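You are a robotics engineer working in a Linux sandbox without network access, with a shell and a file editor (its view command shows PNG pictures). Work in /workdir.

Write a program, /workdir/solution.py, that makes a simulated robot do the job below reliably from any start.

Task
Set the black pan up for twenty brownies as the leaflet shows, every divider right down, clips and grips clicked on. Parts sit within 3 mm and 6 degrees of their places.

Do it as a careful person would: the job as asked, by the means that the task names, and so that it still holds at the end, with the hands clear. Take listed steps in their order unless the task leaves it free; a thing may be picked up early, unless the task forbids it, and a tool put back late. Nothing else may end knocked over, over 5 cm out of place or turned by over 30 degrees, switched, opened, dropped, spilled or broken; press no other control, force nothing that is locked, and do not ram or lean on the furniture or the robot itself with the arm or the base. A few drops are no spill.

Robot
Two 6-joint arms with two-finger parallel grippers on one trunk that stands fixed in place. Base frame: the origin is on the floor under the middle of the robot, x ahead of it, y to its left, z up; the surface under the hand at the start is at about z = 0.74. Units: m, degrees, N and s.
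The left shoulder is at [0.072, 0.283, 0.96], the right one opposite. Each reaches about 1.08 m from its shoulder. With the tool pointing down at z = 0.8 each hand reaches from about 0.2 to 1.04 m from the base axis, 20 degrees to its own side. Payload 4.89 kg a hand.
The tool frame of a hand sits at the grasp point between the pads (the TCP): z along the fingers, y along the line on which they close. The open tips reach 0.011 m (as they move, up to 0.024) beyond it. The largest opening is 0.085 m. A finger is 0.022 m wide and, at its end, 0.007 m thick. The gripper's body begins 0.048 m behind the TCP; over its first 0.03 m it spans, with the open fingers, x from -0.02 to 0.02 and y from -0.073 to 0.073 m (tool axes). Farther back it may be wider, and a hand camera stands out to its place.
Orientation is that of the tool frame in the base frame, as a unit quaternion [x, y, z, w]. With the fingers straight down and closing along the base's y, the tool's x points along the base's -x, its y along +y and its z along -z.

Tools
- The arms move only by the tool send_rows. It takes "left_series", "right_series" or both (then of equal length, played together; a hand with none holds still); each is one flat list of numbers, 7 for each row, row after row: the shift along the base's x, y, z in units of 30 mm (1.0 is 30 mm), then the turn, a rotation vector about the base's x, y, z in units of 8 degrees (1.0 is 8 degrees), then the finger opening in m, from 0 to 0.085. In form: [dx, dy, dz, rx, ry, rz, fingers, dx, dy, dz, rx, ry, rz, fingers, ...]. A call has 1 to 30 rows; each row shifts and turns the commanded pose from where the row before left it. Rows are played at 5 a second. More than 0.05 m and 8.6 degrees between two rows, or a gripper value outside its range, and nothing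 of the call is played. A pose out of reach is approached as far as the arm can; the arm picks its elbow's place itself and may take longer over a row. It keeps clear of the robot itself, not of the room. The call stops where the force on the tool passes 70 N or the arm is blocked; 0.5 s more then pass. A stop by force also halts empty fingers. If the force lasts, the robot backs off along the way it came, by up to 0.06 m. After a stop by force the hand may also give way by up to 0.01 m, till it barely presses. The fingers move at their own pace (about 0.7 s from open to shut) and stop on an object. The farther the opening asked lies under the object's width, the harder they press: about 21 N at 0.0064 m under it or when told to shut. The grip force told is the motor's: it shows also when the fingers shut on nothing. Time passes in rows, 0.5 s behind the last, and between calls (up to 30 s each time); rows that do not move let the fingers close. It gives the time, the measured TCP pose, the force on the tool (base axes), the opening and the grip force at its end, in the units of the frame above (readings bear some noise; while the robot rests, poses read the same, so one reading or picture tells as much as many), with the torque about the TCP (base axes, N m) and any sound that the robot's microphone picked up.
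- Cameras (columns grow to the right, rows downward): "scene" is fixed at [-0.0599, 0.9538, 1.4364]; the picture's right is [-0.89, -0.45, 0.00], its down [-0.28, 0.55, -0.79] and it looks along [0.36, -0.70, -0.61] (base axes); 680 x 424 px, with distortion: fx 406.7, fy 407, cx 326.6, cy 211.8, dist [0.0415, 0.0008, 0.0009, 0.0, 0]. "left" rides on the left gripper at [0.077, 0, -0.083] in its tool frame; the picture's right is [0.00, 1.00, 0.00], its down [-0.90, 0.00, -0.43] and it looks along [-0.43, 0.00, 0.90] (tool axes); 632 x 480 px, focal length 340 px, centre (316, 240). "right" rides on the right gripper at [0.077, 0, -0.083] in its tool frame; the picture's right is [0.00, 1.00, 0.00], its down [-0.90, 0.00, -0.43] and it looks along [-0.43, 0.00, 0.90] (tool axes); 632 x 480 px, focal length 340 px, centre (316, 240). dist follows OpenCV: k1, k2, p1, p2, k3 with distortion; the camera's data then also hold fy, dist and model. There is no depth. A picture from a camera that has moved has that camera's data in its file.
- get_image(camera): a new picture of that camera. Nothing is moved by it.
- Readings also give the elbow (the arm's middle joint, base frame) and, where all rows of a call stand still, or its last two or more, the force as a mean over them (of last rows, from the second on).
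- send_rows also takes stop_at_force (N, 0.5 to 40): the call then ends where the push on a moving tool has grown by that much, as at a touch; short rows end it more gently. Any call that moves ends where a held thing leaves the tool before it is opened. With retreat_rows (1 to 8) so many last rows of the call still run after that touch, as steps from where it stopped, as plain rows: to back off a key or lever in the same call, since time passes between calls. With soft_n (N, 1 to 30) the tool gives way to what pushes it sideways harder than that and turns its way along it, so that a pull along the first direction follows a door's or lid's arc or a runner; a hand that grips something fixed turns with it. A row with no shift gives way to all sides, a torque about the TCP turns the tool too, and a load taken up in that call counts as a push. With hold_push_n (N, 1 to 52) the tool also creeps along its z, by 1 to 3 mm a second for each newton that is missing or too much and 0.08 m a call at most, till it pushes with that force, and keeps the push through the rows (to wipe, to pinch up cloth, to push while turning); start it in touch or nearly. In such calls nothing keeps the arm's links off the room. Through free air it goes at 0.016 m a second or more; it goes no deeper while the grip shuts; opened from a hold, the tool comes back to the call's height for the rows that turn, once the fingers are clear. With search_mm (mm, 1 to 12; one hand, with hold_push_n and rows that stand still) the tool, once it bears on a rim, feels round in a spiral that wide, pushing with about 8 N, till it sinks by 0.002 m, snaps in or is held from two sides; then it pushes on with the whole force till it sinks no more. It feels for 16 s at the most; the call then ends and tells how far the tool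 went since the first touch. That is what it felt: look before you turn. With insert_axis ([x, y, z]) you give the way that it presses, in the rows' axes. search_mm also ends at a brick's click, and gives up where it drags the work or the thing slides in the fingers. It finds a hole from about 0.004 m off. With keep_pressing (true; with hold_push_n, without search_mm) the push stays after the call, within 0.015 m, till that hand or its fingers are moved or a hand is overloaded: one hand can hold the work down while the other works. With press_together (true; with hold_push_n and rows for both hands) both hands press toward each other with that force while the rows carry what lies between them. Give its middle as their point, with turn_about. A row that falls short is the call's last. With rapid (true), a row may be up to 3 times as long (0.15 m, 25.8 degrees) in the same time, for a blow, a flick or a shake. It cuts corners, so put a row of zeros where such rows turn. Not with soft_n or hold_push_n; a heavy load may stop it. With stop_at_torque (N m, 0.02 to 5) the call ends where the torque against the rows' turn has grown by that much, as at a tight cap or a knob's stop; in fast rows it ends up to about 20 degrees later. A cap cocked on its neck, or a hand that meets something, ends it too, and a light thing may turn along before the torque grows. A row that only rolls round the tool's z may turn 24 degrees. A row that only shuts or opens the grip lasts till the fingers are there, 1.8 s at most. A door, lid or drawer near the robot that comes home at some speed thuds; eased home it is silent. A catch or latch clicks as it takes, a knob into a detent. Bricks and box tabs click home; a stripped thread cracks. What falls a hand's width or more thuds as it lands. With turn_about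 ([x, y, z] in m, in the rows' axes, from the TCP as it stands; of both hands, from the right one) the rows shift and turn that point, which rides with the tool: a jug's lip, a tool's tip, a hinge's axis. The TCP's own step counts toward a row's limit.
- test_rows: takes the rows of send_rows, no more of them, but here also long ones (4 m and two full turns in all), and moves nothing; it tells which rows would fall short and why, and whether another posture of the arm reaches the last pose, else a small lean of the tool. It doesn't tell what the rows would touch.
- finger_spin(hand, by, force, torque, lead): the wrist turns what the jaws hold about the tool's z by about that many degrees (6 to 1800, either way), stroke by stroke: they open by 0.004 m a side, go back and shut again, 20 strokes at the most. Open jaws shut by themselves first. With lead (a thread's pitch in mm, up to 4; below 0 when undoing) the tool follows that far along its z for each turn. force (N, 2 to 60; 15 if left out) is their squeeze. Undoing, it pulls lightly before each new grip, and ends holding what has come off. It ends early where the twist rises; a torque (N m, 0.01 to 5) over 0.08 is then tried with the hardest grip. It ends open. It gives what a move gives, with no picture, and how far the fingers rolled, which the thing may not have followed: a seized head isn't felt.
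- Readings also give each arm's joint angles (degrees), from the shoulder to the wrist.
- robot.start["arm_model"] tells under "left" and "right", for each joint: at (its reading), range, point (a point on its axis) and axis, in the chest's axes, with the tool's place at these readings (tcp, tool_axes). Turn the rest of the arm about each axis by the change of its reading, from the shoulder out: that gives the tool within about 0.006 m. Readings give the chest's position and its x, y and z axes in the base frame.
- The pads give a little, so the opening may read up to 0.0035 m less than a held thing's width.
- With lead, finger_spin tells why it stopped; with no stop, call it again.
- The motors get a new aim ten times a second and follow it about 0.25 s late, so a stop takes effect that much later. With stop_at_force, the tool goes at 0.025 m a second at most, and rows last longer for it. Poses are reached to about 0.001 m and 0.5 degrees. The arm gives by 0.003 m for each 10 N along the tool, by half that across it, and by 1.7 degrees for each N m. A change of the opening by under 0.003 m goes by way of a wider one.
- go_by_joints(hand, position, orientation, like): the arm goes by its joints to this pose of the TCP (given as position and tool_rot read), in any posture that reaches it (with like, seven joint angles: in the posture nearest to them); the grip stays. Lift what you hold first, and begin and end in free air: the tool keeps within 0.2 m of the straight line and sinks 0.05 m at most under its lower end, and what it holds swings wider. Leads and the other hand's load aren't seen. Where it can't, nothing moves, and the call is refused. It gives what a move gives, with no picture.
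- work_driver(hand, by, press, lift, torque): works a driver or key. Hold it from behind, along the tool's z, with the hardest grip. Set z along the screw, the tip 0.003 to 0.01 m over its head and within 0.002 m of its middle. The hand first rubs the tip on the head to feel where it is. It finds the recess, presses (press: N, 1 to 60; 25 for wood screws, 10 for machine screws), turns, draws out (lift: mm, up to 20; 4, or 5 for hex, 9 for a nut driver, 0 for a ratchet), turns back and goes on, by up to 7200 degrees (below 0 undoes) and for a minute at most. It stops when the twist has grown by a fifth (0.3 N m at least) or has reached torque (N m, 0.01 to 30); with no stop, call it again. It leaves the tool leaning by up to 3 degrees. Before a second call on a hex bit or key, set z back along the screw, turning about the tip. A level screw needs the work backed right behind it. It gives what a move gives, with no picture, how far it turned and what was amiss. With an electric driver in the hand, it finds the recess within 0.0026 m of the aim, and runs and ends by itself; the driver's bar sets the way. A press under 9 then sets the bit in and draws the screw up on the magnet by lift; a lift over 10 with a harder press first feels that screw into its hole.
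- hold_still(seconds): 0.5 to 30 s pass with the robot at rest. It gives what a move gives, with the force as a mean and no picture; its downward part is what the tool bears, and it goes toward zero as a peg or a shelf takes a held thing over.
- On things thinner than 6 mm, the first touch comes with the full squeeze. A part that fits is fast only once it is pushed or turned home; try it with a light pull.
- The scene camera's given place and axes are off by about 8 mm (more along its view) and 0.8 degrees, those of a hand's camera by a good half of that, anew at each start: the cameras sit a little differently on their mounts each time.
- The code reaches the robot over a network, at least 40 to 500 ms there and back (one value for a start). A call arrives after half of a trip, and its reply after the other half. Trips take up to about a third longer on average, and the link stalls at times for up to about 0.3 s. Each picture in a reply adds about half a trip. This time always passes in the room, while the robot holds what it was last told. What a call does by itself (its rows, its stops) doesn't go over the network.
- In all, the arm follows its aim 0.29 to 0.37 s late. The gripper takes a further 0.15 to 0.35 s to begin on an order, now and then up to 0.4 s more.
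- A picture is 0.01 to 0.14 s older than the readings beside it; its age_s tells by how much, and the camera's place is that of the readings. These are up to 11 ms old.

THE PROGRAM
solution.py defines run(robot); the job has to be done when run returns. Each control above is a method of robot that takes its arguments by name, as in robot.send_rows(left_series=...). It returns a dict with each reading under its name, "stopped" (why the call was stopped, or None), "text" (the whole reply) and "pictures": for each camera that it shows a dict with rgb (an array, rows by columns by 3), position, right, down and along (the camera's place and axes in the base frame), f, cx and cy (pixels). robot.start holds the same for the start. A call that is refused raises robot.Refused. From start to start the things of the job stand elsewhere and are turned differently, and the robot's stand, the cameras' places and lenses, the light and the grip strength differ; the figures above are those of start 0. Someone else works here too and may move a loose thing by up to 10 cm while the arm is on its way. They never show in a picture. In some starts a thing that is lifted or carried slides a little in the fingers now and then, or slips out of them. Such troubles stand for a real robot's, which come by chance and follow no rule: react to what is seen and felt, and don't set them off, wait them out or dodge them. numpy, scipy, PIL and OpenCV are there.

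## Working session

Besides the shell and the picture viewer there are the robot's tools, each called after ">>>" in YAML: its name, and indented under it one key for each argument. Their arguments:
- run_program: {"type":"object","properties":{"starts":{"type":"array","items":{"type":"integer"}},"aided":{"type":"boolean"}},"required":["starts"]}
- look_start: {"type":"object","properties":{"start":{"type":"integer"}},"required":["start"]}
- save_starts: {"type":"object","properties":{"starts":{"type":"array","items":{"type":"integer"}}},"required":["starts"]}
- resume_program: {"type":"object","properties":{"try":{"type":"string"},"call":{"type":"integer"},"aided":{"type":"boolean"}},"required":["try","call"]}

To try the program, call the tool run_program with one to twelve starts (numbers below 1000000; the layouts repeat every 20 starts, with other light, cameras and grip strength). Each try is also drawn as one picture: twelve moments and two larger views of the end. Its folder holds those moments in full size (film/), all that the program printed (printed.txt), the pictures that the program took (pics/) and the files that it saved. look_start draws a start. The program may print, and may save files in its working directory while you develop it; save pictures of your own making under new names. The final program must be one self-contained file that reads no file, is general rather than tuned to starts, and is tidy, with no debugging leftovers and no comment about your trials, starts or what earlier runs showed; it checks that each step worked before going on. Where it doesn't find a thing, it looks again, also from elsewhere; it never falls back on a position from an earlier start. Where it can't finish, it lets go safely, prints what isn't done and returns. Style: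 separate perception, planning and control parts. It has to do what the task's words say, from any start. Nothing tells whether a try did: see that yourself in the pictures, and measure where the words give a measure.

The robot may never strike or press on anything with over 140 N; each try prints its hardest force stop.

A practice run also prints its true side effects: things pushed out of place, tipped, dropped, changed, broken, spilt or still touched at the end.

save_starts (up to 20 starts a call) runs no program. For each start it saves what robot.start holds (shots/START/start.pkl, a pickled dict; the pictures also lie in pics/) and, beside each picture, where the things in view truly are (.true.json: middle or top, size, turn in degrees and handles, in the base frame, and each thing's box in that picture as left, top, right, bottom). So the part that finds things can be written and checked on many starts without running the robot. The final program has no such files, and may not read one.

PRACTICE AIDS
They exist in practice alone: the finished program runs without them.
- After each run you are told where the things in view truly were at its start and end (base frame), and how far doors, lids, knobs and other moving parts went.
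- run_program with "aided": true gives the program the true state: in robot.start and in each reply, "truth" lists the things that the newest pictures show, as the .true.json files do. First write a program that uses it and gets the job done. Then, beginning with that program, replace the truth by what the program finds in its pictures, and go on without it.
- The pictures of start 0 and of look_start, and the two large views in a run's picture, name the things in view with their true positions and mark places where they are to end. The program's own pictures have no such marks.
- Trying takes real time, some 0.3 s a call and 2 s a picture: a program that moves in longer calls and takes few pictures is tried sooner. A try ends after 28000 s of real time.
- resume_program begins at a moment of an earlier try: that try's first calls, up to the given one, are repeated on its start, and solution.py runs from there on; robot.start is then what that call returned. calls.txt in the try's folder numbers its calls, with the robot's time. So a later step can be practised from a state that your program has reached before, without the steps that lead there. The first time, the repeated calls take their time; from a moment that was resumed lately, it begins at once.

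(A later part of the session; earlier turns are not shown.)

>>> run_program:
  starts: [43,30,41,44,25,48]
  aided: true

```text
start 43: the program ran to its end; ended at 263 s after 163 calls; force stops 0; side effects: none; picture: runs/039_start43/film.png
truly, at the start (base frame, m): square-cornered baking pan middle [0.543, 0.161, 0.768], turned -89.0 degrees; lifting insert middle [0.505, 0.515, 0.78], turned 34.0 degrees; long divider middle [0.426, -0.18, 0.768], turned -71.0 degrees; long divider middle [0.457, -0.169, 0.768], turned -71.0 degrees; long divider middle [0.488, -0.159, 0.768], turned -71.0 degrees; short divider middle [0.301, -0.222, 0.768], turned -71.0 degrees; short divider middle [0.332, -0.211, 0.768], turned -71.0 degrees; short divider middle [0.363, -0.201, 0.768], turned -71.0 degrees; short divider middle [0.395, -0.19, 0.768], turned -71.0 degrees; rim clip middle [0.399, 0.113, 0.748], turned 57.0 degrees; handle grip middle [0.318, 0.319, 0.749], turned 88.0 degrees; rim clip middle [0.28, 0.165, 0.748], turned -81.0 degrees; handle grip middle [0.354, -0.008, 0.749], turned -79.0 degrees; strip holder middle [0.395, -0.19, 0.751], turned -71.0 degrees; leaflet middle [0.803, 0.126, 0.873], turned -90.0 degrees
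truly, at the end (base frame, m): square-cornered baking pan middle [0.543, 0.161, 0.768], turned -89.0 degrees; lifting insert middle [0.543, 0.16, 0.787], turned 91.0 degrees; long divider middle [0.426, -0.18, 0.768], turned -71.0 degrees; long divider middle [0.457, -0.169, 0.768], turned -71.0 degrees; long divider middle [0.488, -0.159, 0.768], turned -71.0 degrees; short divider middle [0.301, -0.222, 0.768], turned -71.0 degrees; short divider middle [0.332, -0.211, 0.768], turned -71.0 degrees; short divider middle [0.363, -0.201, 0.768], turned -71.0 degrees; short divider middle [0.395, -0.19, 0.768], turned -71.0 degrees; rim clip middle [0.399, 0.113, 0.748], turned 57.0 degrees; handle grip middle [0.318, 0.319, 0.749], turned 88.0 degrees; rim clip middle [0.28, 0.165, 0.748], turned -81.0 degrees; handle grip middle [0.354, -0.008, 0.749], turned -79.0 degrees; leaflet middle [0.803, 0.126, 0.873], turned -90.0 degrees; strip holder middle [0.395, -0.19, 0.751], turned -71.0 degrees
Setback: the insert has shifted in the fingers
Setback: the insert slipped out of the fingers
True

start 30: the program ran to its end; ended at 585 s after 310 calls; force stops 0; side effects: none; picture: runs/039_start30/film.png
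truly, at the start (base frame, m): square-cornered baking pan middle [0.497, 0.207, 0.768], turned -91.0 degrees; lifting insert middle [0.484, 0.579, 0.78], turned -170.0 degrees; long divider middle [0.615, -0.153, 0.768], turned -83.0 degrees; long divider middle [0.648, -0.149, 0.768], turned -83.0 degrees; long divider middle [0.681, -0.145, 0.768], turned -83.0 degrees; short divider middle [0.484, -0.168, 0.768], turned -83.0 degrees; short divider middle [0.517, -0.164, 0.768], turned -83.0 degrees; short divider middle [0.55, -0.16, 0.768], turned -83.0 degrees; short divider middle [0.582, -0.157, 0.768], turned -83.0 degrees; rim clip middle [0.354, 0.266, 0.748], turned -110.0 degrees; handle grip middle [0.431, 0.423, 0.749], turned 96.0 degrees; rim clip middle [0.309, 0.162, 0.748], turned -17.0 degrees; handle grip middle [0.369, -0.059, 0.749], turned 143.0 degrees; leaflet middle [0.737, 0.237, 0.873], turned -87.0 degrees; strip holder middle [0.582, -0.157, 0.751], turned -83.0 degrees
truly, at the end (base frame, m): square-cornered baking pan middle [0.497, 0.207, 0.768], turned -91.0 degrees; lifting insert middle [0.496, 0.205, 0.787], turned 89.0 degrees; long divider middle [0.615, -0.153, 0.768], turned -83.0 degrees; long divider middle [0.648, -0.149, 0.768], turned -83.0 degrees; long divider middle [0.681, -0.145, 0.768], turned -83.0 degrees; short divider middle [0.484, -0.168, 0.768], turned -83.0 degrees; short divider middle [0.517, -0.164, 0.768], turned -83.0 degrees; short divider middle [0.55, -0.16, 0.768], turned -83.0 degrees; short divider middle [0.582, -0.157, 0.768], turned -83.0 degrees; rim clip middle [0.354, 0.266, 0.748], turned -110.0 degrees; handle grip middle [0.431, 0.423, 0.749], turned 96.0 degrees; rim clip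 middle [0.309, 0.162, 0.748], turned -17.0 degrees; handle grip middle [0.369, -0.059, 0.749], turned 143.0 degrees; leaflet middle [0.737, 0.237, 0.873], turned -87.0 degrees; strip holder middle [0.582, -0.157, 0.751], turned -83.0 degrees
Setback: the insert has shifted in the fingers
Setback: the insert does not go in
Setback: the insert has to be taken afresh
True

start 41: the program ran to its end; ended at 366 s after 198 calls; force stops 0; side effects: none; picture: runs/039_start41/film.png
truly, at the start (base frame, m): square-cornered baking pan middle [0.466, 0.176, 0.768], turned -94.0 degrees; lifting insert middle [0.488, 0.582, 0.78], turned -36.0 degrees; long divider middle [0.533, -0.164, 0.768], turned -107.0 degrees; long divider middle [0.565, -0.174, 0.768], turned -107.0 degrees; long divider middle [0.596, -0.183, 0.768], turned -107.0 degrees; short divider middle [0.407, -0.126, 0.768], turned -107.0 degrees; short divider middle [0.438, -0.136, 0.768], turned -107.0 degrees; short divider middle [0.47, -0.145, 0.768], turned -107.0 degrees; short divider middle [0.502, -0.155, 0.768], turned -107.0 degrees; rim clip middle [0.271, 0.245, 0.748], turned -180.0 degrees; handle grip middle [0.286, 0.324, 0.749], turned -151.0 degrees; rim clip middle [0.224, 0.107, 0.748], turned 126.0 degrees; handle grip middle [0.253, 0.009, 0.749], turned 92.0 degrees; strip holder middle [0.502, -0.155, 0.751], turned -107.0 degrees; leaflet middle [0.734, 0.206, 0.873], turned -87.0 degrees
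truly, at the end (base frame, m): square-cornered baking pan middle [0.466, 0.176, 0.768], turned -94.0 degrees; lifting insert middle [0.467, 0.176, 0.787], turned -94.0 degrees; long divider middle [0.533, -0.164, 0.768], turned -107.0 degrees; long divider middle [0.565, -0.174, 0.768], turned -107.0 degrees; long divider middle [0.596, -0.183, 0.768], turned -107.0 degrees; short divider middle [0.407, -0.126, 0.768], turned -107.0 degrees; short divider middle [0.438, -0.136, 0.768], turned -107.0 degrees; short divider middle [0.47, -0.145, 0.768], turned -107.0 degrees; short divider middle [0.502, -0.155, 0.768], turned -107.0 degrees; rim clip middle [0.271, 0.245, 0.748], turned -180.0 degrees; handle grip middle [0.286, 0.324, 0.749], turned -151.0 degrees; rim clip middle [0.224, 0.107, 0.748], turned 126.0 degrees; handle grip middle [0.253, 0.009, 0.749], turned 92.0 degrees; leaflet middle [0.734, 0.206, 0.873], turned -87.0 degrees; strip holder middle [0.502, -0.155, 0.751], turned -107.0 degrees
Setback: the insert has shifted in the fingers
Setback: the insert slipped out of the fingers
Setback: the insert slipped out of the fingers
True

start 44: the program ran to its end; ended at 641 s after 335 calls; force stops 0; side effects: none; picture: runs/039_start44/film.png
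truly, at the start (base frame, m): square-cornered baking pan middle [0.59, 0.146, 0.768], turned -95.0 degrees; lifting insert middle [0.577, 0.445, 0.78], turned 173.0 degrees; long divider middle [0.588, -0.231, 0.768], turned -102.0 degrees; long divider middle [0.621, -0.238, 0.768], turned -102.0 degrees; long divider middle [0.653, -0.245, 0.768], turned -102.0 degrees; short divider middle [0.459, -0.202, 0.768], turned -102.0 degrees; short divider middle [0.492, -0.209, 0.768], turned -102.0 degrees; short divider middle [0.524, -0.216, 0.768], turned -102.0 degrees; short divider middle [0.556, -0.224, 0.768], turned -102.0 degrees; rim clip middle [0.368, 0.081, 0.748], turned -2.0 degrees; handle grip middle [0.348, 0.307, 0.749], turned -86.0 degrees; rim clip middle [0.422, -0.005, 0.748], turned -112.0 degrees; handle grip middle [0.355, -0.078, 0.749], turned 10.0 degrees; strip holder middle [0.556, -0.224, 0.751], turned -102.0 degrees; leaflet middle [0.848, 0.118, 0.873], turned -90.0 degrees
truly, at the end (base frame, m): square-cornered baking pan middle [0.59, 0.146, 0.768], turned -95.0 degrees; lifting insert middle [0.591, 0.145, 0.787], turned 85.0 degrees; long divider middle [0.588, -0.231, 0.768], turned -102.0 degrees; long divider middle [0.621, -0.238, 0.768], turned -102.0 degrees; long divider middle [0.653, -0.245, 0.768], turned -102.0 degrees; short divider middle [0.459, -0.202, 0.768], turned -102.0 degrees; short divider middle [0.492, -0.209, 0.768], turned -102.0 degrees; short divider middle [0.524, -0.216, 0.768], turned -102.0 degrees; short divider middle [0.556, -0.224, 0.768], turned -102.0 degrees; rim clip middle [0.368, 0.081, 0.748], turned -2.0 degrees; handle grip middle [0.348, 0.307, 0.749], turned -86.0 degrees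; rim clip middle [0.422, -0.005, 0.748], turned -112.0 degrees; handle grip middle [0.355, -0.078, 0.749], turned 10.0 degrees; leaflet middle [0.848, 0.118, 0.873], turned -90.0 degrees; strip holder middle [0.556, -0.224, 0.751], turned -102.0 degrees
Setback: the insert has shifted in the fingers
Setback: the insert has to be taken afresh
Setback: the insert does not go in
Setback: the insert has to be taken afresh
True

start 25: the program ran to its end; ended at 815 s after 433 calls; force stops 1, the hardest at 76 N; side effects: none; picture: runs/039_start25/film.png
truly, at the start (base frame, m): square-cornered baking pan middle [0.446, 0.125, 0.768], turned -93.0 degrees; lifting insert middle [0.449, 0.552, 0.78], turned 104.0 degrees; long divider middle [0.362, -0.202, 0.768], turned -88.0 degrees; long divider middle [0.395, -0.2, 0.768], turned -88.0 degrees; long divider middle [0.428, -0.199, 0.768], turned -88.0 degrees; short divider middle [0.23, -0.207, 0.768], turned -88.0 degrees; short divider middle [0.263, -0.206, 0.768], turned -88.0 degrees; short divider middle [0.296, -0.204, 0.768], turned -88.0 degrees; short divider middle [0.329, -0.203, 0.768], turned -88.0 degrees; rim clip middle [0.283, 0.193, 0.748], turned -77.0 degrees; handle grip middle [0.371, 0.378, 0.749], turned -101.0 degrees; rim clip middle [0.274, 0.077, 0.748], turned -139.0 degrees; handle grip middle [0.266, -0.06, 0.749], turned -100.0 degrees; leaflet middle [0.744, 0.053, 0.873], turned -95.0 degrees; strip holder middle [0.329, -0.203, 0.751], turned -88.0 degrees
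truly, at the end (base frame, m): square-cornered baking pan middle [0.462, 0.061, 0.768], turned -85.0 degrees; lifting insert middle [0.463, 0.059, 0.787], turned 95.0 degrees; long divider middle [0.362, -0.202, 0.768], turned -88.0 degrees; long divider middle [0.395, -0.2, 0.768], turned -88.0 degrees; long divider middle [0.428, -0.199, 0.768], turned -88.0 degrees; short divider middle [0.23, -0.207, 0.768], turned -88.0 degrees; short divider middle [0.263, -0.206, 0.768], turned -88.0 degrees; short divider middle [0.296, -0.204, 0.768], turned -88.0 degrees; short divider middle [0.329, -0.203, 0.768], turned -88.0 degrees; rim clip middle [0.283, 0.193, 0.748], turned -77.0 degrees; handle grip middle [0.371, 0.377, 0.749], turned -101.0 degrees; rim clip middle [0.274, 0.077, 0.748], turned -139.0 degrees; handle grip middle [0.266, -0.06, 0.749], turned -100.0 degrees; leaflet middle [0.744, 0.053, 0.873], turned -95.0 degrees; strip holder middle [0.329, -0.203, 0.751], turned -88.0 degrees
Setback: the insert has shifted in the fingers
Setback: the left hand fell short of its goal
Setback: the insert slipped out of the fingers
Setback: the pan is not where it was
Setback: the insert has to be taken afresh
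Setback: the insert does not go in
Setback: the insert has shifted in the fingers
Setback: the insert has to be taken afresh
True

start 48: the program ran to its end; ended at 225 s after 115 calls; force stops 0; side effects: none; picture: runs/039_start48/film.png
truly, at the start (base frame, m): square-cornered baking pan middle [0.475, 0.224, 0.768], turned -81.0 degrees; lifting insert middle [0.429, 0.635, 0.78], turned -123.0 degrees; long divider middle [0.454, -0.115, 0.768], turned -79.0 degrees; long divider middle [0.487, -0.109, 0.768], turned -79.0 degrees; long divider middle [0.519, -0.102, 0.768], turned -79.0 degrees; short divider middle [0.325, -0.141, 0.768], turned -79.0 degrees; short divider middle [0.357, -0.135, 0.768], turned -79.0 degrees; short divider middle [0.39, -0.128, 0.768], turned -79.0 degrees; short divider middle [0.422, -0.122, 0.768], turned -79.0 degrees; rim clip middle [0.259, 0.251, 0.748], turned -120.0 degrees; handle grip middle [0.277, 0.401, 0.749], turned 65.0 degrees; rim clip middle [0.264, 0.13, 0.748], turned -61.0 degrees; handle grip middle [0.246, 0.048, 0.749], turned 87.0 degrees; leaflet middle [0.723, 0.181, 0.873], turned -89.0 degrees; strip holder middle [0.422, -0.122, 0.751], turned -79.0 degrees
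truly, at the end (base frame, m): square-cornered baking pan middle [0.475, 0.224, 0.768], turned -81.0 degrees; lifting insert middle [0.477, 0.225, 0.787], turned -81.0 degrees; long divider middle [0.454, -0.115, 0.768], turned -79.0 degrees; long divider middle [0.487, -0.109, 0.768], turned -79.0 degrees; long divider middle [0.519, -0.102, 0.768], turned -79.0 degrees; short divider middle [0.325, -0.141, 0.768], turned -79.0 degrees; short divider middle [0.357, -0.135, 0.768], turned -79.0 degrees; short divider middle [0.39, -0.128, 0.768], turned -79.0 degrees; short divider middle [0.422, -0.122, 0.768], turned -79.0 degrees; rim clip middle [0.259, 0.251, 0.748], turned -120.0 degrees; handle grip middle [0.277, 0.401, 0.749], turned 65.0 degrees; rim clip middle [0.264, 0.13, 0.748], turned -61.0 degrees; handle grip middle [0.246, 0.048, 0.749], turned 87.0 degrees; leaflet middle [0.723, 0.181, 0.873], turned -89.0 degrees; strip holder middle [0.422, -0.122, 0.751], turned -79.0 degrees
True
```

```bash
cd /workdir; cat runs/039_start25/log.txt | cut -c1-220 | head -150
```

```text
   6.0    pic 1 left
  13.3    pic 2 right
  19.6    pic 3 right
  23.8    pic 4 right
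  28.0    pic 5 right
  30.4    pic 6 right
  39.9    pic 7 left
  44.1    pic 8 left
  48.3    pic 9 left
  50.8    pic 10 left
  50.8   spot holder True 0.72/169 0.72/169 err [-3.4 -0.5 -0. ] yaw 0.5 tilt 0.0/0 6s pics [1, 2] index 1 (0.55,) [ 325.6 -203.5  751. ]
  50.8   spot insert True 0.92/241 0.92/241 err [ 0.7 -0.3 -0. ] yaw -0.0 tilt 0.0/0 13s pics [1, 2] index 2 (0.55,) [449.7 551.7 780. ]
  50.8   spot rim clip True 0.99/151 0.99/151 err [-0.4 -0.4  0. ] yaw 0.2 tilt 0.0/0 3s pics [1, 2] index 10 (0.55,) [273.6  76.6 748. ]
  50.8   spot handle grip True 1.00/177 1.00/123 err [-1.1  0.2 -0. ] yaw -0.2 tilt 0.0/0 2s pics [1, 2] index 11 (0.55,) [264.9 -59.8 749. ]
  50.8   spot rim clip True 0.97/185 0.97/185 err [-0.5 -1.2  0. ] yaw 0.5 tilt 0.0/0 1s pics [1, 2] index 12 (0.55,) [282.5 191.8 748. ]
  50.8   spot handle grip True 1.00/177 1.00/28 err [-0.6 -0.8  0. ] yaw 0.3 tilt 0.0/0 1s pics [1, 2] index 13 (0.55,) [370.4 377.2 749. ]
  77.3    pic 11 right
  81.6    pic 12 right
  81.6   correct holder True 0.76/410 0.76/410 [ 0.  -2.6 -0.  -0.   0.  -0.2] err [-0.8 -0.3 -0. ] yaw 0.3 tilt 0.0/0
  81.6   correct holder True 1.00/271 [-0.  0. -0. -0.  0. -0.] err [-0.8 -0.4 -0. ] yaw 0.3 tilt 0.0/0
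  81.6 == fill insert [0. 0. 7.]
  81.6   choices 30 30 0.2s
  87.4  pick left insert [449.7 551.7 780. ] roll 0 at [117.5   0.   95. ] open 21 att [ -0.   -0.   52.1 -38.1]
  89.6    pic 13 left
  89.6   correct insert True 0.97/276 [ 0.8  0.2  0.  -0.   0.  -0.1] err [ 0.3  0.5 -0. ] yaw -0.2 tilt 0.0/0
  95.6     settle 3.5s [-0.4 -0.3  0.3  0.1  0.   0.1]
  98.2     feel 5 False [-0.  -0.4  0.4  0.1  0.   0.1] [0.4, 0.7, 0.3] [0.04, 0.03, -0.01]
  99.5   held True 0.0028 19.5 [ 0.   0.  -0.4 -0.  -0.   0. ] [-0.3, -0.1, -0.6]
  99.5    pic 14 left
  99.5   confirm insert 0.96/96 err [0.2 0.1 0.2] yaw -0.2 tilt 0.1/0
 101.9     feel 15 False [ 0.1 -0.2  0.2 -0.3 -0.   0.1] [0.4, -0.4, -2.6] [0.16, 0.05, 0.03]
 101.9 TRIAL slide 25 share 0
 105.9   set_down 0.0047 None [0.1, 0.1, -3.1] [0.19, 0.04, 0.02]
 110.0     feel 4 True [ -0.2   0.3 -65.7   0.8   0.1  -0.1] [-0.8, 0.0, -1.0] [0.07, -0.04, -0.06]
 112.7 SETBACK in fill the insert has shifted in the fingers
 112.7  find insert
 116.5    pic 15 left
 120.3    pic 16 left
 122.9    pic 17 left
 126.5    pic 18 left
 130.0    pic 19 left
 130.0   spot insert True 0.96/1457 0.96/1457 err [-0.4  0.4 -0. ] yaw -0.2 tilt 0.0/0 18s pics [15, 16, 17, 18, 19] index 2 (0.12, True) [449.6 552.4 780. ]
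 148.0    pic 20 left
 148.0   correct pan True 1.00/220 [-0.  -0.4 -0.   0.   0.  -0. ] err [0.3 0.  2.3] yaw -0.4 tilt 0.0/0
 148.0 == fill insert [0. 0. 7.]
 148.0   choices 30 30 0.1s
 148.0  pick left insert [449.6 552.4 780. ] roll 0 at [117.5   0.   89. ] open 21 att [  0.    0.   52.1 -38.3]
 152.7    pic 21 left
 152.7   correct insert True 0.97/269 [ 0.  -0.1 -0.   0.   0.  -0. ] err [-0.3  0.4 -0. ] yaw -0.2 tilt 0.0/0
 158.7     settle 3.5s [-0.2 -0.5  0.1  0.  -0.3 -0.3]
 161.2     feel 5 False [-0.2 -0.5 -0.2 -0.5 -0.1  0.3] [0.4, -0.1, 0.4] [0.04, -0.02, 0.01]
 162.8   held True 0.0029 19.1 [0.2 0.  0.2 0.  0.1 0. ] [0.6, -0.3, 0.7]
 162.8    pic 22 left
 162.8   confirm insert 1.00/93 err [-0.8  0.  -0.4] yaw -0.3 tilt 0.5/0
 165.1     feel 15 False [ 0.2 -0.1  0.3 -0.7 -0.1  0.1] [-0.2, 0.8, -2.6] [0.27, 0.05, 0.02]
 165.1 TRIAL slide 19 share 0.87
 172.7     STOPPED left stopped in row 20 (left hand): the force on the tool passed its limit at 76 N (the readings are from after the stop); the commanded pose is now the measured one
 172.7 SETBACK in move the left hand fell short of its goal
 175.4  find insert
 179.9    pic 23 left
 183.3    pic 24 left
 187.1    pic 25 left
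 189.8    pic 26 left
 193.4    pic 27 left
 196.9    pic 28 left
 196.9   correct pan False 0.32/1061 0.28/1145 [0. 0. 0. 0. 0. 0.] err [-15.7  65.    2.3] yaw -8.4 tilt 0.0/0
 196.9   spot insert True 0.96/1521 0.96/1521 err [-0.4 -0.3  0.3] yaw -0.2 tilt 4.9/5 15s pics [23, 24, 25, 26, 27, 28] index 2 (0.12, True) [427.6 449.7 792.3]
 219.8    pic 29 left
 219.8   correct pan False 0.42/223 0.05/218 [0. 0. 0. 0. 0. 0.] err [-15.7  65.    2.3] yaw -8.4 tilt 0.0/0
 219.8   lose pan 0.42/223 0.05/218 err [-15.7  65.    2.3] yaw -8.4 tilt 0.0/0
 219.8 SETBACK in lose the pan is not where it was
 219.8  find pan
 225.9    pic 30 left
 229.4    pic 31 left
 233.2    pic 32 left
 235.9    pic 33 left
 239.5    pic 34 left
 243.0    pic 35 left
 243.0   spot pan True 0.94/1417 0.94/1417 err [-0.5  0.3  2.3] yaw -0.3 tilt 0.0/0 11s pics [30, 31, 32, 33, 34, 35] index 0 (0.12, False) [461.5  60.3 770.3]
 258.5    pic 36 left
 258.5   correct pan True 0.93/220 [ 0.  -0.2 -0.   0.   0.  -0. ] err [-0.3  0.3  2.3] yaw -0.3 tilt 0.0/0
 258.5 == fill insert [0. 0. 7.]
 258.5   choices 32 32 0.1s
 258.5  pick left insert [427.6 449.7 792.3] roll 0 at [117.5   0.   70. ] open 21 att [ -4.8   0.9  45.  -38.3]
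 268.9     settle 3.8s [ 0.1 -0.2  0.2  0.2 -0.2  0.3]
 271.5     feel 5 False [ 0.9 -0.   0.   0.2 -0.2 -0.3] [-0.3, -0.4, 1.0] [-0.01, -0.01, 0.02]
 273.9   held True 0.0028 19.8 [-0.9  0.  -0.  -0.   0.2  0. ] [-0.5, -1.1, 0.6]
 275.9     feel 15 False [ 0.2  0.2  0.5 -0.2  0.2 -0. ] [-1.0, -1.1, -2.8] [0.35, 0.06, 0.0]
 275.9  put_down left
 294.3     feel 4 True [ 0.2  0.4 -8.6  0.6  0.2 -0. ] [-0.3, -0.4, -2.1] [0.18, 0.1, 0.01]
 297.2   down at [489.7 514.8 781.8]
 297.2 SETBACK in fill the insert has to be taken afresh
 297.2  find insert
 302.2    pic 37 left
 306.0    pic 38 left
 308.6    pic 39 left
 312.3    pic 40 left
 315.6    pic 41 left
 315.6   spot insert True 0.96/1416 0.96/1413 err [-0.3 -0.2  0. ] yaw 0.1 tilt 0.0/0 10s pics [37, 38, 39, 40, 41] index 2 (0.12, True) [489.7 514.8 780. ]
 330.7    pic 42 left
 330.7   correct pan True 0.93/219 [-0.1  0.1 -0.   0.   0.   0. ] err [-0.4  0.3  2.3] yaw -0.3 tilt 0.0/0
 330.7 == fill insert [0. 0. 7.]
 330.7   choices 30 30 0.1s
 330.7  pick left insert [489.7 514.8 780. ] roll 0 at [117.5   0.   70. ] open 21 att [ 0.  -0.  47.3 -2.2]
 335.6    pic 43 left
 335.6   correct insert True 0.97/271 [ 0.7 -0.1 -0.  -0.  -0.  -0.1] err [-0.8  0.4  0. ] yaw -0.0 tilt 0.0/0
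 339.4     settle 1.3s [-0.4  0.5  0.2  0.  -0.1 -0. ]
 342.0     feel 5 False [ 0.6 -0.2  0.7 -0.4 -0.2 -0.1] [-0.8, -0.3, 0.2] [0.06, -0.03, 0.01]
 343.4   held True 0.0025 20.2 [-0.6  0.  -0.7  0.   0.2 -0. ] [0.0, -0.3, -0.7]
 343.4    pic 44 left
 343.4   confirm insert 0.95/77 err [ 0.5  0.7 -1. ] yaw 0.1 tilt 0.4/0
 345.7     feel 15 False [ 0.   0.1  1.1 -0.3  0.  -0. ] [0.0, 0.4, -2.9] [0.17, 0.1, -0.02]
 380.9    pic 45 left
 380.9   confirm pan 0.99/86 err [-0.4  0.3  2.3] yaw -0.3 tilt 0.0/0
 383.8     settle 2.9s [ 0.  -0.1 -0.5  0.  -0.1  0. ]
 386.1     feel 4 True [  0.    0.1 -30.    0.   -0.1   0. ] [0.0, -0.6, -1.6] [0.35, 0.03, 0.0]
 386.1   gauge -16.019581055525713 0.0033
 388.9     settle 2.8s [ 0.3  0.   0.5 -0.  -0.   0. ]
 391.7     feel 2 False [ 0.3  0.7 -1.   0.1 -0.   0. ] [-0.7, -1.2, -2.6] [0.24, 0.05, 0.01]
 393.0     feel 3 False [ 0.  -0.  -0.2 -0.  -0.1 -0.1] [0.5, 0.0, -3.6] [0.32, -0.05, 0.12]
 394.6     feel 2 False [ 0.6  0.1  0.1 -0.2 -0.  -0.2] [1.0, 0.0, -2.2] [0.28, -0.06, 0.15]
 397.7     feel 2.2 True [ 0.4  3.4  0.5 -0.1  0.2  0. ] [0.6, 0.3, -3.2] [0.32, 0.02, -0.03]
 400.6     feel 3 False [-0.1 -0.2 -0.2 -0.1 -0.1  0. ] [0.7, 1.3, -3.6] [0.33, 0.04, -0.04]
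 402.1     feel 4 True [ -0.4   0.1 -39.1  -0.1  -0.2   0. ] [-0.3, 0.6, -2.6] [0.37, 0.02, 0.02]
 402.1   lean_in False [-2.4 -0.4 34.9 -0.2 -0.1 -0. ] 
 404.5     feel 8 False [ 0.2  0.1  0.9 -0.   0.1  0. ] [0.2, 0.8, -2.0] [0.33, 0.03, 0.01]
 406.3     settle 1.8s [ 0.   0.1  0.1 -0.1 -0.1  0. ]
 410.1     feel 4 True [ -0.6  -0.1 -14.4   0.8   0.2   0. ] [-0.5, -0.2, -1.3] [0.23, -0.01, -0.04]
 410.1   gauge -2.0308526666310556 0.0033
 412.9     settle 2.8s [-0.2 -0.3  0.3 -0.3 -0.   0. ]
 415.6     feel 2 False [ 0.2  0.2  0.6 -0.3 -0.   0. ] [0.4, 0.6, -3.0] [0.31, 0.04, 0.02]
 417.0     feel 3 False [-0.5 -0.2 -0.6  0.2 -0.1 -0.3] [1.1, 0.3, -2.5] [0.33, -0.06, 0.15]
 418.6     feel 2 False [ 0.1  0.6 -0.1  0.3 -0.4 -0.1] [0.9, 0.2, -3.2] [0.32, -0.18, 0.31]
 421.1     feel 2.2 True [ 1.1  3.8  0.2 -0.3 -0.3 -0.2] [0.2, 0.6, -2.9] [0.34, -0.04, 0.05]
 424.3     feel 3 True [-0.2 -1.3 -3.3 -1.1 -0.1  0. ] [0.0, 1.1, -1.9] [0.37, 0.04, 0.01]
 424.3   lean_in False [-1.4 -0.3 45.2 -0.1 -1.1 -0. ] 
 426.1     feel 8 False [-0.   0.5  0.3  0.1  0.2  0. ] [-0.5, -0.2, -3.9] [0.33, 0.05, 0.04]
 427.6     settle 1.5s [ 0.4 -0.7  0.   0.1  0.1  0.2]
 431.6     feel 4 True [ -0.    0.1 -12.2   0.1   0.1   0.2] [-0.1, 1.1, -2.1] [0.33, 0.06, -0.02]
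 431.6   gauge 1.5068146484392975 0.0032
 436.8     settle 5.2s [-0.6 -0.4  0.3  0.3 -0.1  0.1]
 439.6     feel 2 False [ 0.5 -0.4 -0.   0.1  0.2  0.1] [0.4, 0.4, -2.6] [0.23, -0.01, 0.02]
 440.9     feel 3 False [ 0.4 -0.1 -0.1 -0.   0.1 -0.4] [0.2, 0.1, -2.4] [0.3, 0.01, 0.0]
 442.5     feel 2 False [ 0.1  0.1  0.5 -0.4 -0.2  0.2] [0.6, 0.4, -2.4] [0.29, -0.01, 0.04]
 445.1     feel 2.2 True [ 0.4  3.9  0.5  0.1 -0.   0.3] [0.5, 0.0, -2.7] [0.34, 0.05, 0.01]
 448.1     feel 3 False [-0.  -0.5 -0.4 -0.1 -0.1  0.2] [-0.1, 0.5, -3.3] [0.36, 0.01, -0.01]
 450.7     feel 4 True [ -0.4   0.4 -18.9  -0.    0.2   0. ] [-0.7, -0.1, -2.4] [0.35, 0.02, 0.02]
 450.7   lean_in False [-2.   0.  14.9  0.2 -0.  -0. ] 
 454.1     feel 8 False [-0.3  0.5 -0.3  0.   0.   0. ] [0.4, 1.2, -3.2] [0.33, 0.06, 0.0]
 455.9     settle 1.8s [ 0.5 -0.6  0.2 -0.   0.2  0. ]
```

View /workdir/runs/039_start25/film.png

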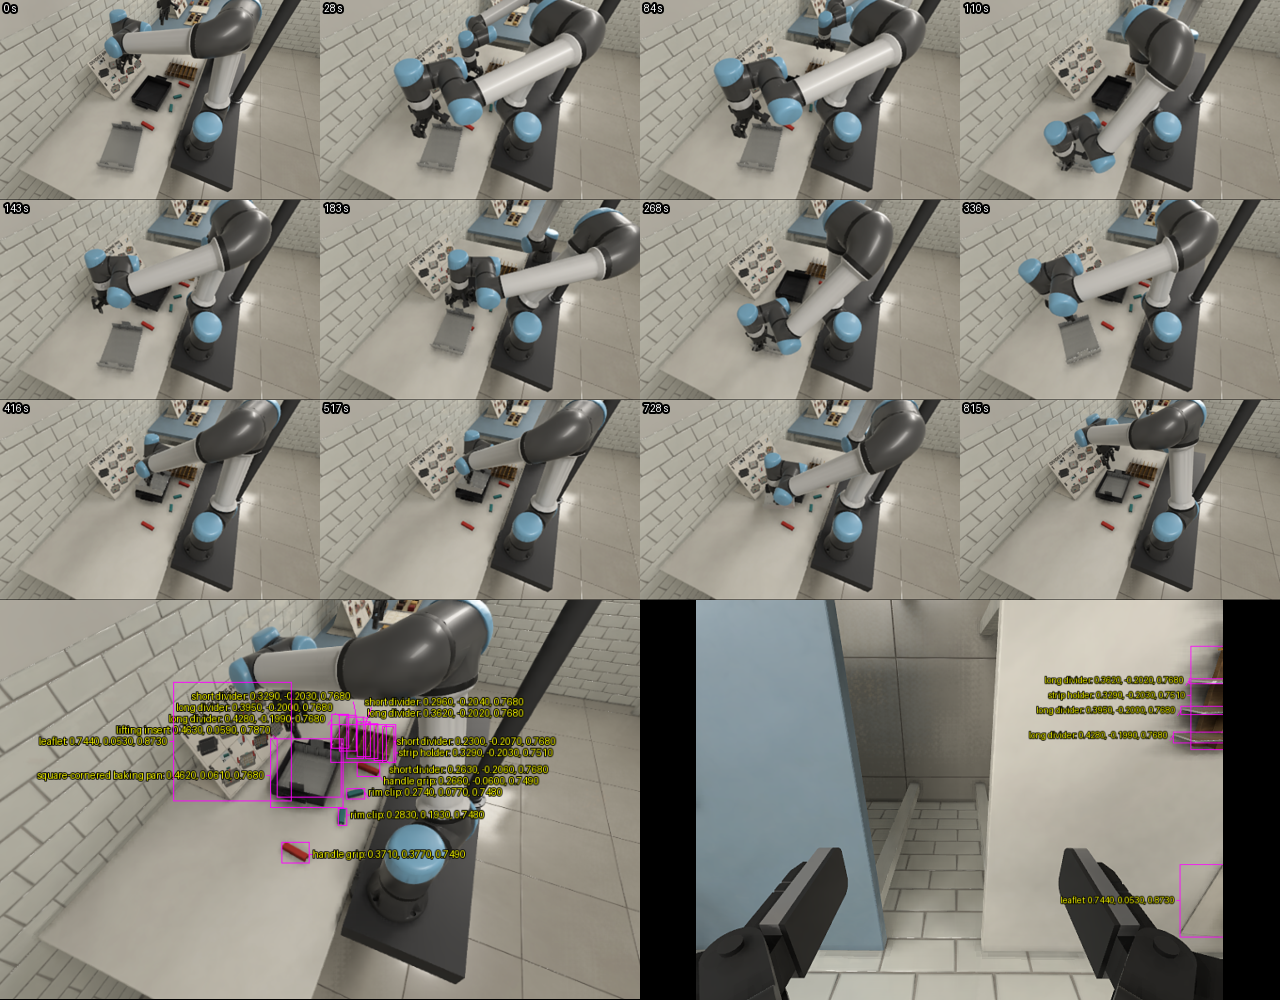

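```bash
cd /workdir; cat runs/039_start25/log.txt | cut -c1-200 | sed -n '150,300p' | grep -v "pic \|settle"
```

```text
 459.8     feel 4 True [  0.2  -0.5 -13.9  -0.1   0.1   0. ] [-0.4, 1.1, -2.7] [0.36, 0.01, 0.01]
 459.8   gauge 0.36940800120507933 0.0032
 465.3     feel 2 False [ 1.2 -0.4  0.2 -0.1 -0.2 -0.2] [0.2, 0.3, -2.6] [0.2, -0.09, 0.03]
 466.7     feel 3 False [-0.5  0.3 -0.3  0.1  0.1  0. ] [1.6, -0.1, -3.1] [0.3, -0.02, 0.15]
 468.2     feel 2 False [-0.4 -0.1  0.7 -0.   0.1  0. ] [0.9, 0.6, -2.8] [0.31, -0.04, 0.16]
 471.4     feel 2.2 True [ 0.8  2.   0.9 -0.   0.1  0.3] [0.6, -0.2, -2.7] [0.33, -0.03, 0.09]
 474.4     feel 3 False [ 0.4  0.9  0.3 -0.2  0.1  0. ] [0.7, -0.4, -2.2] [0.31, 0.03, 0.01]
 476.8     feel 4 True [ -0.3   0.4 -19.3  -0.3   0.    0. ] [1.0, 0.0, -3.0] [0.35, -0.01, 0.03]
 476.8   lean_in False [-3.1 -0.  14.6  0.  -0.3 -0. ] 
 480.2     feel 8 False [-0.1 -0.2  1.1  0.   0.   0. ] [0.0, -0.8, -3.3] [0.32, 0.05, 0.01]
 488.1     feel 4 True [ -0.2   0.6 -14.   -0.4  -0.1   0.2] [0.8, 1.0, -3.2] [0.33, 0.05, -0.01]
 488.1   gauge 0.8916790185660856 0.0032
 494.8     feel 2 False [ 0.4  0.2 -0.2  0.1 -0.  -0.1] [-1.1, -0.1, -2.3] [0.16, -0.05, 0.05]
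 496.1     feel 3 False [-0.4 -0.1  0.3 -0.3 -0.1  0. ] [0.9, -0.2, -3.1] [0.23, -0.02, 0.21]
 497.7     feel 2 False [-0.  -0.2  0.1 -0.2  0.1 -0.1] [1.8, 0.8, -2.4] [0.37, -0.15, 0.17]
 500.4     feel 2.2 True [ 0.7  4.8  0.3 -0.1  0.3  0.2] [-0.3, 0.6, -3.0] [0.33, 0.02, 0.04]
 503.5     feel 3 False [-0.  -0.4  0.1 -0.2 -0.1 -0.1] [-1.1, -0.3, -1.9] [0.32, 0.05, -0.04]
 505.9     feel 4 True [ -0.1   0.6 -23.8  -0.2  -0.1  -0.1] [-0.5, 0.0, -3.0] [0.35, 0.03, -0.01]
 505.9   lean_in False [-0.4 -0.2 19.4 -0.1 -0.2  0.1] 
 508.9     feel 8 False [-0.2 -0.1  0.   0.   0.   0. ] [-0.1, 0.3, -2.9] [0.33, 0.02, 0.01]
 514.6     feel 4 True [  0.2   0.5 -15.1   0.7  -0.   -0.1] [-0.6, 0.3, -2.3] [0.16, 0.09, -0.01]
 514.6   gauge -2.5523345151851617 0.0028
 520.1     feel 2 False [-0.2 -0.3 -0.3 -0.  -0.  -0.1] [0.3, -0.9, -2.5] [0.32, 0.04, -0.02]
 521.7     feel 3 False [-0.2  0.2  0.4 -0.  -0.3 -0.6] [3.0, 1.0, -2.2] [0.29, -0.19, 0.29]
 523.3     feel 2 True [ 0.3  0.1 -1.   0.  -1.2 -0.3] [1.4, -0.6, -1.7] [0.3, -0.13, 0.17]
 523.3   lean_in False [ 1.6 -0.  55.6 -1.2 -5.   0.2] 
 524.5     feel 8 False [ 0.8  0.4  0.1 -0.1  0.1 -0.1] [1.0, 0.2, -3.0] [0.31, -0.11, 0.19]
 532.8     feel 4 True [ -0.2   0.6 -13.4   0.6  -0.4  -0.3] [0.2, 0.3, -1.7] [0.2, -0.04, 0.03]
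 532.8   gauge -0.6005999031520881 0.0034
 540.6     feel 2 False [-0.4 -0.2 -0.4 -0.  -0.1  0.1] [-0.1, -0.5, -3.0] [0.27, 0.04, 0.0]
 542.2     feel 3 False [-0.3  0.4  0.3 -0.  -0.1  0.1] [-0.1, -0.1, -2.5] [0.31, 0.0, -0.02]
 543.8     feel 2 False [ 0.2 -0.4 -0.5  0.2 -0.1 -0.1] [0.0, 1.1, -2.6] [0.31, -0.02, -0.03]
 546.6     feel 2.2 True [ 0.4  4.1 -0.5  0.3  0.3 -0.1] [-0.7, -0.5, -3.6] [0.34, 0.04, -0.01]
 549.6     feel 3 True [-0.1 -1.  -3.7 -1.1  0.2  0.3] [0.0, 0.0, -2.8] [0.34, -0.03, 0.01]
 549.6   lean_in False [-2.   0.8 45.5  0.2 -1.2 -0.3] 
 551.3     feel 8 False [-0.2  0.2 -0.2  0.   0.   0. ] [-1.4, -0.4, -3.2] [0.33, -0.01, -0.01]
 554.7     feel 8 False [ 0.1 -0.   1.   0.   0.   0. ] [0.1, -0.7, -3.2] [0.32, 0.04, 0.0]
 554.7 SETBACK in fill the insert does not go in
 574.3   set_down 0.0047 None [-0.5, -0.1, -3.4] [0.32, 0.01, 0.05]
 584.8     feel 4 True [ -0.4   0.1 -79.1   0.2  -0.1  -0. ] [0.5, 0.0, -1.0] [0.23, 0.02, -0.02]
 587.7  find insert
 609.2   spot insert True 0.96/1681 0.96/1682 err [ 0.6 -0.2  0.7] yaw 0.5 tilt 9.2/9 11s pics [46, 47, 48, 49, 50, 51] index 2 (0.12, True) [439.6 367.8 794.7]
 625.5   correct pan True 0.90/219 [-0. -0. -0.  0.  0. -0.] err [-0.4 -0.7  2.3] yaw -0.3 tilt 0.0/0
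 625.5 == fill insert [0. 0. 7.]
 625.5   choices 44 44 0.1s
 625.5  pick left insert [439.6 367.8 794.7] roll 0 at [117.5   0.   70. ] open 21 att [ -0.3   9.2  27.4 -25.9]
 636.0     feel 5 False [-0.6  0.5  0.   0.1  0.1  0.2] [-0.8, 0.5, -0.5] [0.03, -0.02, -0.01]
 637.5   held True 0.003 19.4 [ 0.6  0.  -0.  -0.  -0.1  0. ] [-0.3, -0.6, 0.1]
 639.5     feel 15 False [ 0.4  0.6  0.7 -0.6 -0.  -0. ] [-0.5, -0.3, -2.1] [0.35, -0.04, 0.0]
 639.5  put_down left
 658.1     feel 4 True [ 0.   0.  -8.8  0.5  0.2  0.1] [0.4, 0.2, -1.8] [0.16, 0.06, 0.02]
 660.8   down at [525.  444.7 781.8]
 660.8 SETBACK in fill the insert has to be taken afresh
 660.8  find insert
 679.8   spot insert True 0.97/1411 0.95/1412 err [-0.2  0.1 -0. ] yaw -0.0 tilt 0.0/0 9s pics [53, 54, 55, 56, 57] index 2 (0.12, True) [524.8 445.1 780. ]
 693.4   correct pan True 0.94/220 [ 0.  -0.1 -0.  -0.   0.   0. ] err [-0.3 -0.7  2.3] yaw -0.3 tilt 0.0/0
 693.4 == fill insert [0. 0. 7.]
 693.4   choices 32 32 0.1s
 693.4  pick left insert [524.8 445.1 780. ] roll 0 at [117.5   0.   70. ] open 21 att [ 0.   0.  35.6  9.4]
 697.6   correct insert True 0.99/271 [ 0.2 -0.1 -0.  -0.  -0.  -0. ] err [-0.3  0.3 -0. ] yaw -0.1 tilt 0.0/0
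 706.6     feel 5 False [-0.5  0.  -0.5  0.  -0.1  0.3] [0.4, -0.7, -0.9] [-0.03, 0.01, -0.01]
 707.9   held True 0.0027 19.8 [ 0.5  0.   0.5  0.   0.1 -0. ] [0.0, 0.7, -0.4]
 707.9   confirm insert 0.96/81 err [ 0.3 -0.  -0.7] yaw -0.2 tilt 0.0/0
 710.2     feel 15 False [-0.1  0.4  0.2 -0.5  0.   0.1] [0.5, -0.3, -3.3] [0.27, 0.23, -0.02]
 740.8   confirm pan 0.99/85 err [-0.3 -0.7  2.3] yaw -0.3 tilt 0.0/0
 748.5     feel 4 True [  0.7  -0.5 -17.7  -0.1  -0.1   0.3] [-0.4, 1.0, -1.5] [0.35, 0.03, 0.0]
 748.5   gauge -3.483251437594079 0.0032
 754.1     feel 2 False [ 0.2 -0.2  0.2  0.1  0.   0.2] [0.2, -0.5, -2.6] [0.34, 0.04, -0.01]
 755.4     feel 3 False [-0.5 -0.6 -0.1 -0.  -0.1 -0.3] [0.2, 0.0, -3.3] [0.33, 0.06, -0.02]
 757.0     feel 2 False [ 0.1  0.4  0.4 -0.2  0.  -0.2] [-0.3, -0.2, -3.1] [0.33, 0.01, 0.05]
 759.6     feel 2.2 True [ 1.4  4.1  0.7 -0.2  0.  -0.1] [0.3, 0.3, -3.5] [0.35, 0.01, -0.01]
 762.6     feel 3 False [-1.2  0.7 -0.3 -0.2  0.1 -0.1] [-0.1, 0.0, -3.1] [0.36, 0.05, 0.0]
 765.2     feel 4 True [ -0.3   0.3 -21.1   0.1  -0.2  -0.1] [0.3, -0.2, -3.2] [0.4, 0.06, 0.03]
 765.2   lean_in False [-1.7 -0.8 17.4 -0.2  0.1  0.1] 
 768.3     feel 8 False [-0.1  0.1  0.8  0.   0.   0. ] [-0.5, -0.4, -3.0] [0.35, 0.03, -0.01]
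 773.9     feel 4 True [  0.4   0.4 -14.5   0.6   0.2  -0.1] [0.3, 0.4, -2.4] [0.3, 0.0, -0.01]
 773.9   gauge -1.6882651786576663 0.0032
 779.4     feel 2 False [-0.1  0.3 -0.6  0.1  0.  -0.1] [-0.6, -0.2, -3.4] [0.3, 0.02, -0.02]
 781.0     feel 3 False [-0.9 -0.5  0.5 -0.4 -0.3 -0.1] [3.1, 0.3, -1.7] [0.31, -0.16, 0.21]
 782.2     feel 2 True [ 2.2 -0.3 -2.9 -0.3 -2.5 -0.4] [1.2, 0.7, -2.9] [0.33, 0.03, 0.05]
 782.2   lean_in False [ 1.4  0.  57.  -2.5 -5.3  0.3] 
 783.3     feel 8 False [ 0.4  0.6  0.1 -0.   0.1  0.1] [0.0, -0.2, -3.0] [0.32, -0.01, 0.03]
 789.9     feel 4 True [  0.2   0.4 -18.1  -0.    0.1  -0.1] [0.3, -0.1, -2.7] [0.35, -0.04, -0.03]
 789.9   gauge -4.130311554540536 0.0032
 797.8     feel 2 False [ 0.1  1.   0.3 -0.   0.1  0. ] [0.8, -0.7, -3.2] [0.31, 0.04, -0.01]
 799.4     feel 3 False [ 0.3  0.2 -0.   0.4 -0.3 -0. ] [0.3, 0.6, -4.3] [0.33, 0.05, -0.03]
 801.0     feel 2 False [ 0.4 -0.9  0.1 -0.5 -0.2  0.2] [-0.9, -0.1, -2.3] [0.33, 0.04, 0.01]
 803.4     feel 2.2 True [ 0.6  4.2  0.5 -0.   0.   0.1] [0.0, -0.1, -2.4] [0.32, 0.04, 0.03]
 806.4     feel 3 False [ 0.1  0.1 -0.6  0.1  0.2  0.1] [-0.2, 0.0, -3.4] [0.35, 0.03, 0.04]
 809.9     feel 4 True [-0.2  0.8 -3.1  0.7 -0.2  0. ] [-0.1, 0.1, -2.7] [0.18, 0.07, 0.01]
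 809.9   lean_in True [-2.1 -0.4  0.5 -0.2  0.7 -0. ] 
 815.0   correct pan True 0.95/220 [ 0.2  0.1 -0.   0.   0.  -0.1] err [-0.4 -0.5  2.3] yaw -0.3 tilt 0.0/0
 815.0   correct insert True 1.00/142 [-1.4 -1.3  0.   0.  -0.   0. ] err [ 0.   0.2 -0. ] yaw -0.3 tilt 0.0/0
 815.0   confirm insert 1.00/142 err [ 0.   0.2 -0. ] yaw -0.3 tilt 0.0/0
 815.0 RSS 401 CPU 101
```

```bash
cd /workdir; for s in 30 44; do echo == $s; cat runs/039_start$s/log.txt | cut -c1-160 | grep "TRIAL\|set_down\|SETB\|there\|gauge\|lean_in\|held\|pick\|STOPP\|down at"; done
```

```text
== 30
  83.3  pick left insert [483.7 579.1 780. ] roll 0 at [117.5  -0.   92. ] open 21 att [ 0.   0.  32.  67.9]
  97.0   held True 0.0031 20.8 [ 0.2  0.  -0.2  0.  -0.2  0. ] [-0.1, -0.7, 0.5]
  99.0 TRIAL slide 22 share 0
 102.6   set_down 0.005 None [1.1, 0.2, -1.5] [0.0, -0.2, 0.0]
 109.5 SETBACK in fill the insert has shifted in the fingers
 145.6  pick left insert [483.6 579.8 780. ] roll 0 at [117.5  -0.   87. ] open 21 att [ 0.   0.  32.  67.6]
 159.7   held True 0.003 20.4 [ 0.2  0.  -0.4  0.  -0.   0. ] [-0.9, -0.2, 0.1]
 161.8 TRIAL slide 17 share 0.74
 175.7   there 0.0033
 189.1   gauge -18.098933970396498 0.0033
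 205.7   lean_in False [-2.8 -0.6 24.1 -0.2 -0.  -0. ] 
 214.0   gauge 0.3979101151466158 0.0033
 232.7   lean_in False [-2.4 -0.4 20.1  0.1 -0.1  0.1] 
 240.8   gauge -2.336522906150218 0.0032
 260.0   lean_in False [-1.7  0.5 16.8  0.1 -0.2 -0. ] 
 270.8   gauge 1.1079157985388748 0.0035
 287.3   lean_in False [-3.9  0.7 27.  -0.1 -0.  -0.1] 
 297.6   gauge 0.23070031891320175 0.0036
 313.4   lean_in False [-0.6  0.1 22.4  0.2 -0.1 -0. ] 
 321.8   gauge -2.033415957916021 0.0034
 337.2   lean_in False [-2.1 -0.5 47.2 -0.4 -2.1 -0. ] 
 346.8   gauge 0.32880964498560594 0.0028
 362.3   lean_in False [-2.4  1.8 46.7  0.5 -1.6 -0. ] 
 367.3 SETBACK in fill the insert does not go in
 434.4   down at [419.6 585.6 779.2]
 434.4 SETBACK in fill the insert has to be taken afresh
 472.7  pick left insert [419.8 585.6 780. ] roll 0 at [-117.5   -0.    70. ] open 21 att [ 0.   0.  61.5 28.4]
 484.3   held True 0.003 21.0 [-0.2  0.  -0.8  0.   0.1  0. ] [-0.3, -0.4, -1.1]
 520.4   gauge -6.968241495095076 0.0032
 528.7   lean_in False [-1.4  1.2 54.  -0.1  4.9 -0.3] 
 536.9   gauge -6.69249860944976 0.0032
 552.8   lean_in False [ 2.7  0.2 28.7 -0.1  0.1  0.1] 
 560.8   gauge -1.5883448876343325 0.0032
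 580.3   lean_in True [ 2.4  0.3 -0.9  0.4 -0.7  0.1] 
== 44
  88.5  pick left insert [576.3 445.1 780. ] roll 0 at [117.5   0.   89. ] open 21 att [ 0.  -0.  25.1 57.9]
  99.8   held True 0.0028 32.2 [-0.2  0.  -0.3 -0.  -0.   0. ] [-0.1, 1.0, 0.3]
 102.0 TRIAL slide 19 share 0
 122.6   set_down 0.0042 None [0.5, -0.1, -2.6] [0.19, 0.02, 0.04]
 128.1 SETBACK in fill the insert has shifted in the fingers
 173.6  pick left insert [595.6 175.  837.1] roll 0 at [117.5   0.   70. ] open 21 att [-0.1  0.1  0.7  6.6]
 183.8   held True 0.0026 32.7 [ 0.3  0.  -0.1 -0.   0.2  0. ] [0.5, -0.8, -0.4]
 230.0   down at [665.2 444.2 780.9]
 230.0 SETBACK in fill the insert has to be taken afresh
 273.4  pick left insert [665.2 444.  780. ] roll 0 at [117.5   0.   91. ] open 21 att [-0.   0.  18.8 71.2]
 286.9   held True 0.0027 32.4 [ 0.   0.   0.1  0.   0.1 -0. ] [0.4, 0.2, 0.2]
 289.1 TRIAL slide 21 share 0.96
 300.6   there 0.0031
 309.2   gauge -21.930660202893456 0.0031
 325.9   lean_in False [-3.   0.  24.5 -0.  -0.1  0. ] 
 334.4   gauge -0.1689400233219479 0.0031
 343.3   lean_in False [ 2.1  1.3 54.  -0.  -5.1  0.5] 
 350.3   gauge -1.9375877757721178 0.0029
 367.0   lean_in False [-2.7  0.5 18.1  0.1 -0.2 -0.1] 
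 376.1   gauge 1.9720810790929133 0.0033
 393.8   lean_in False [-4.   0.4 14.7 -0.  -0.2 -0.1] 
 402.9   gauge 0.20001580525351448 0.0033
 420.4   lean_in False [-1.9  0.7 27.4 -0.   0.1 -0.1] 
 429.8   gauge -2.535301268840953 0.0029
 440.9   lean_in False [ 1.3 -0.1 54.4 -0.8 -5.1  0.5] 
 450.5   gauge 0.3434410787001435 0.0026
 466.7   lean_in False [-2.5  1.3 45.3  0.5 -1.   0. ] 
 471.8 SETBACK in fill the insert does not go in
 535.0   down at [526.7 445.6 779. ]
 535.0 SETBACK in fill the insert has to be taken afresh
 567.4  pick left insert [526.2 446.3 780. ] roll 0 at [117.5   0.   70. ] open 21 att [-0.   0.  26.8 63.1]
 582.0   held True 0.0028 32.1 [-0.3  0.   0.  -0.   0.   0. ] [-0.2, -0.5, 0.0]
 618.1   gauge -1.569769749145522 0.0028
 635.4   lean_in True [-1.8 -1.3  3.1 -0.2  0.2 -0. ] 
```

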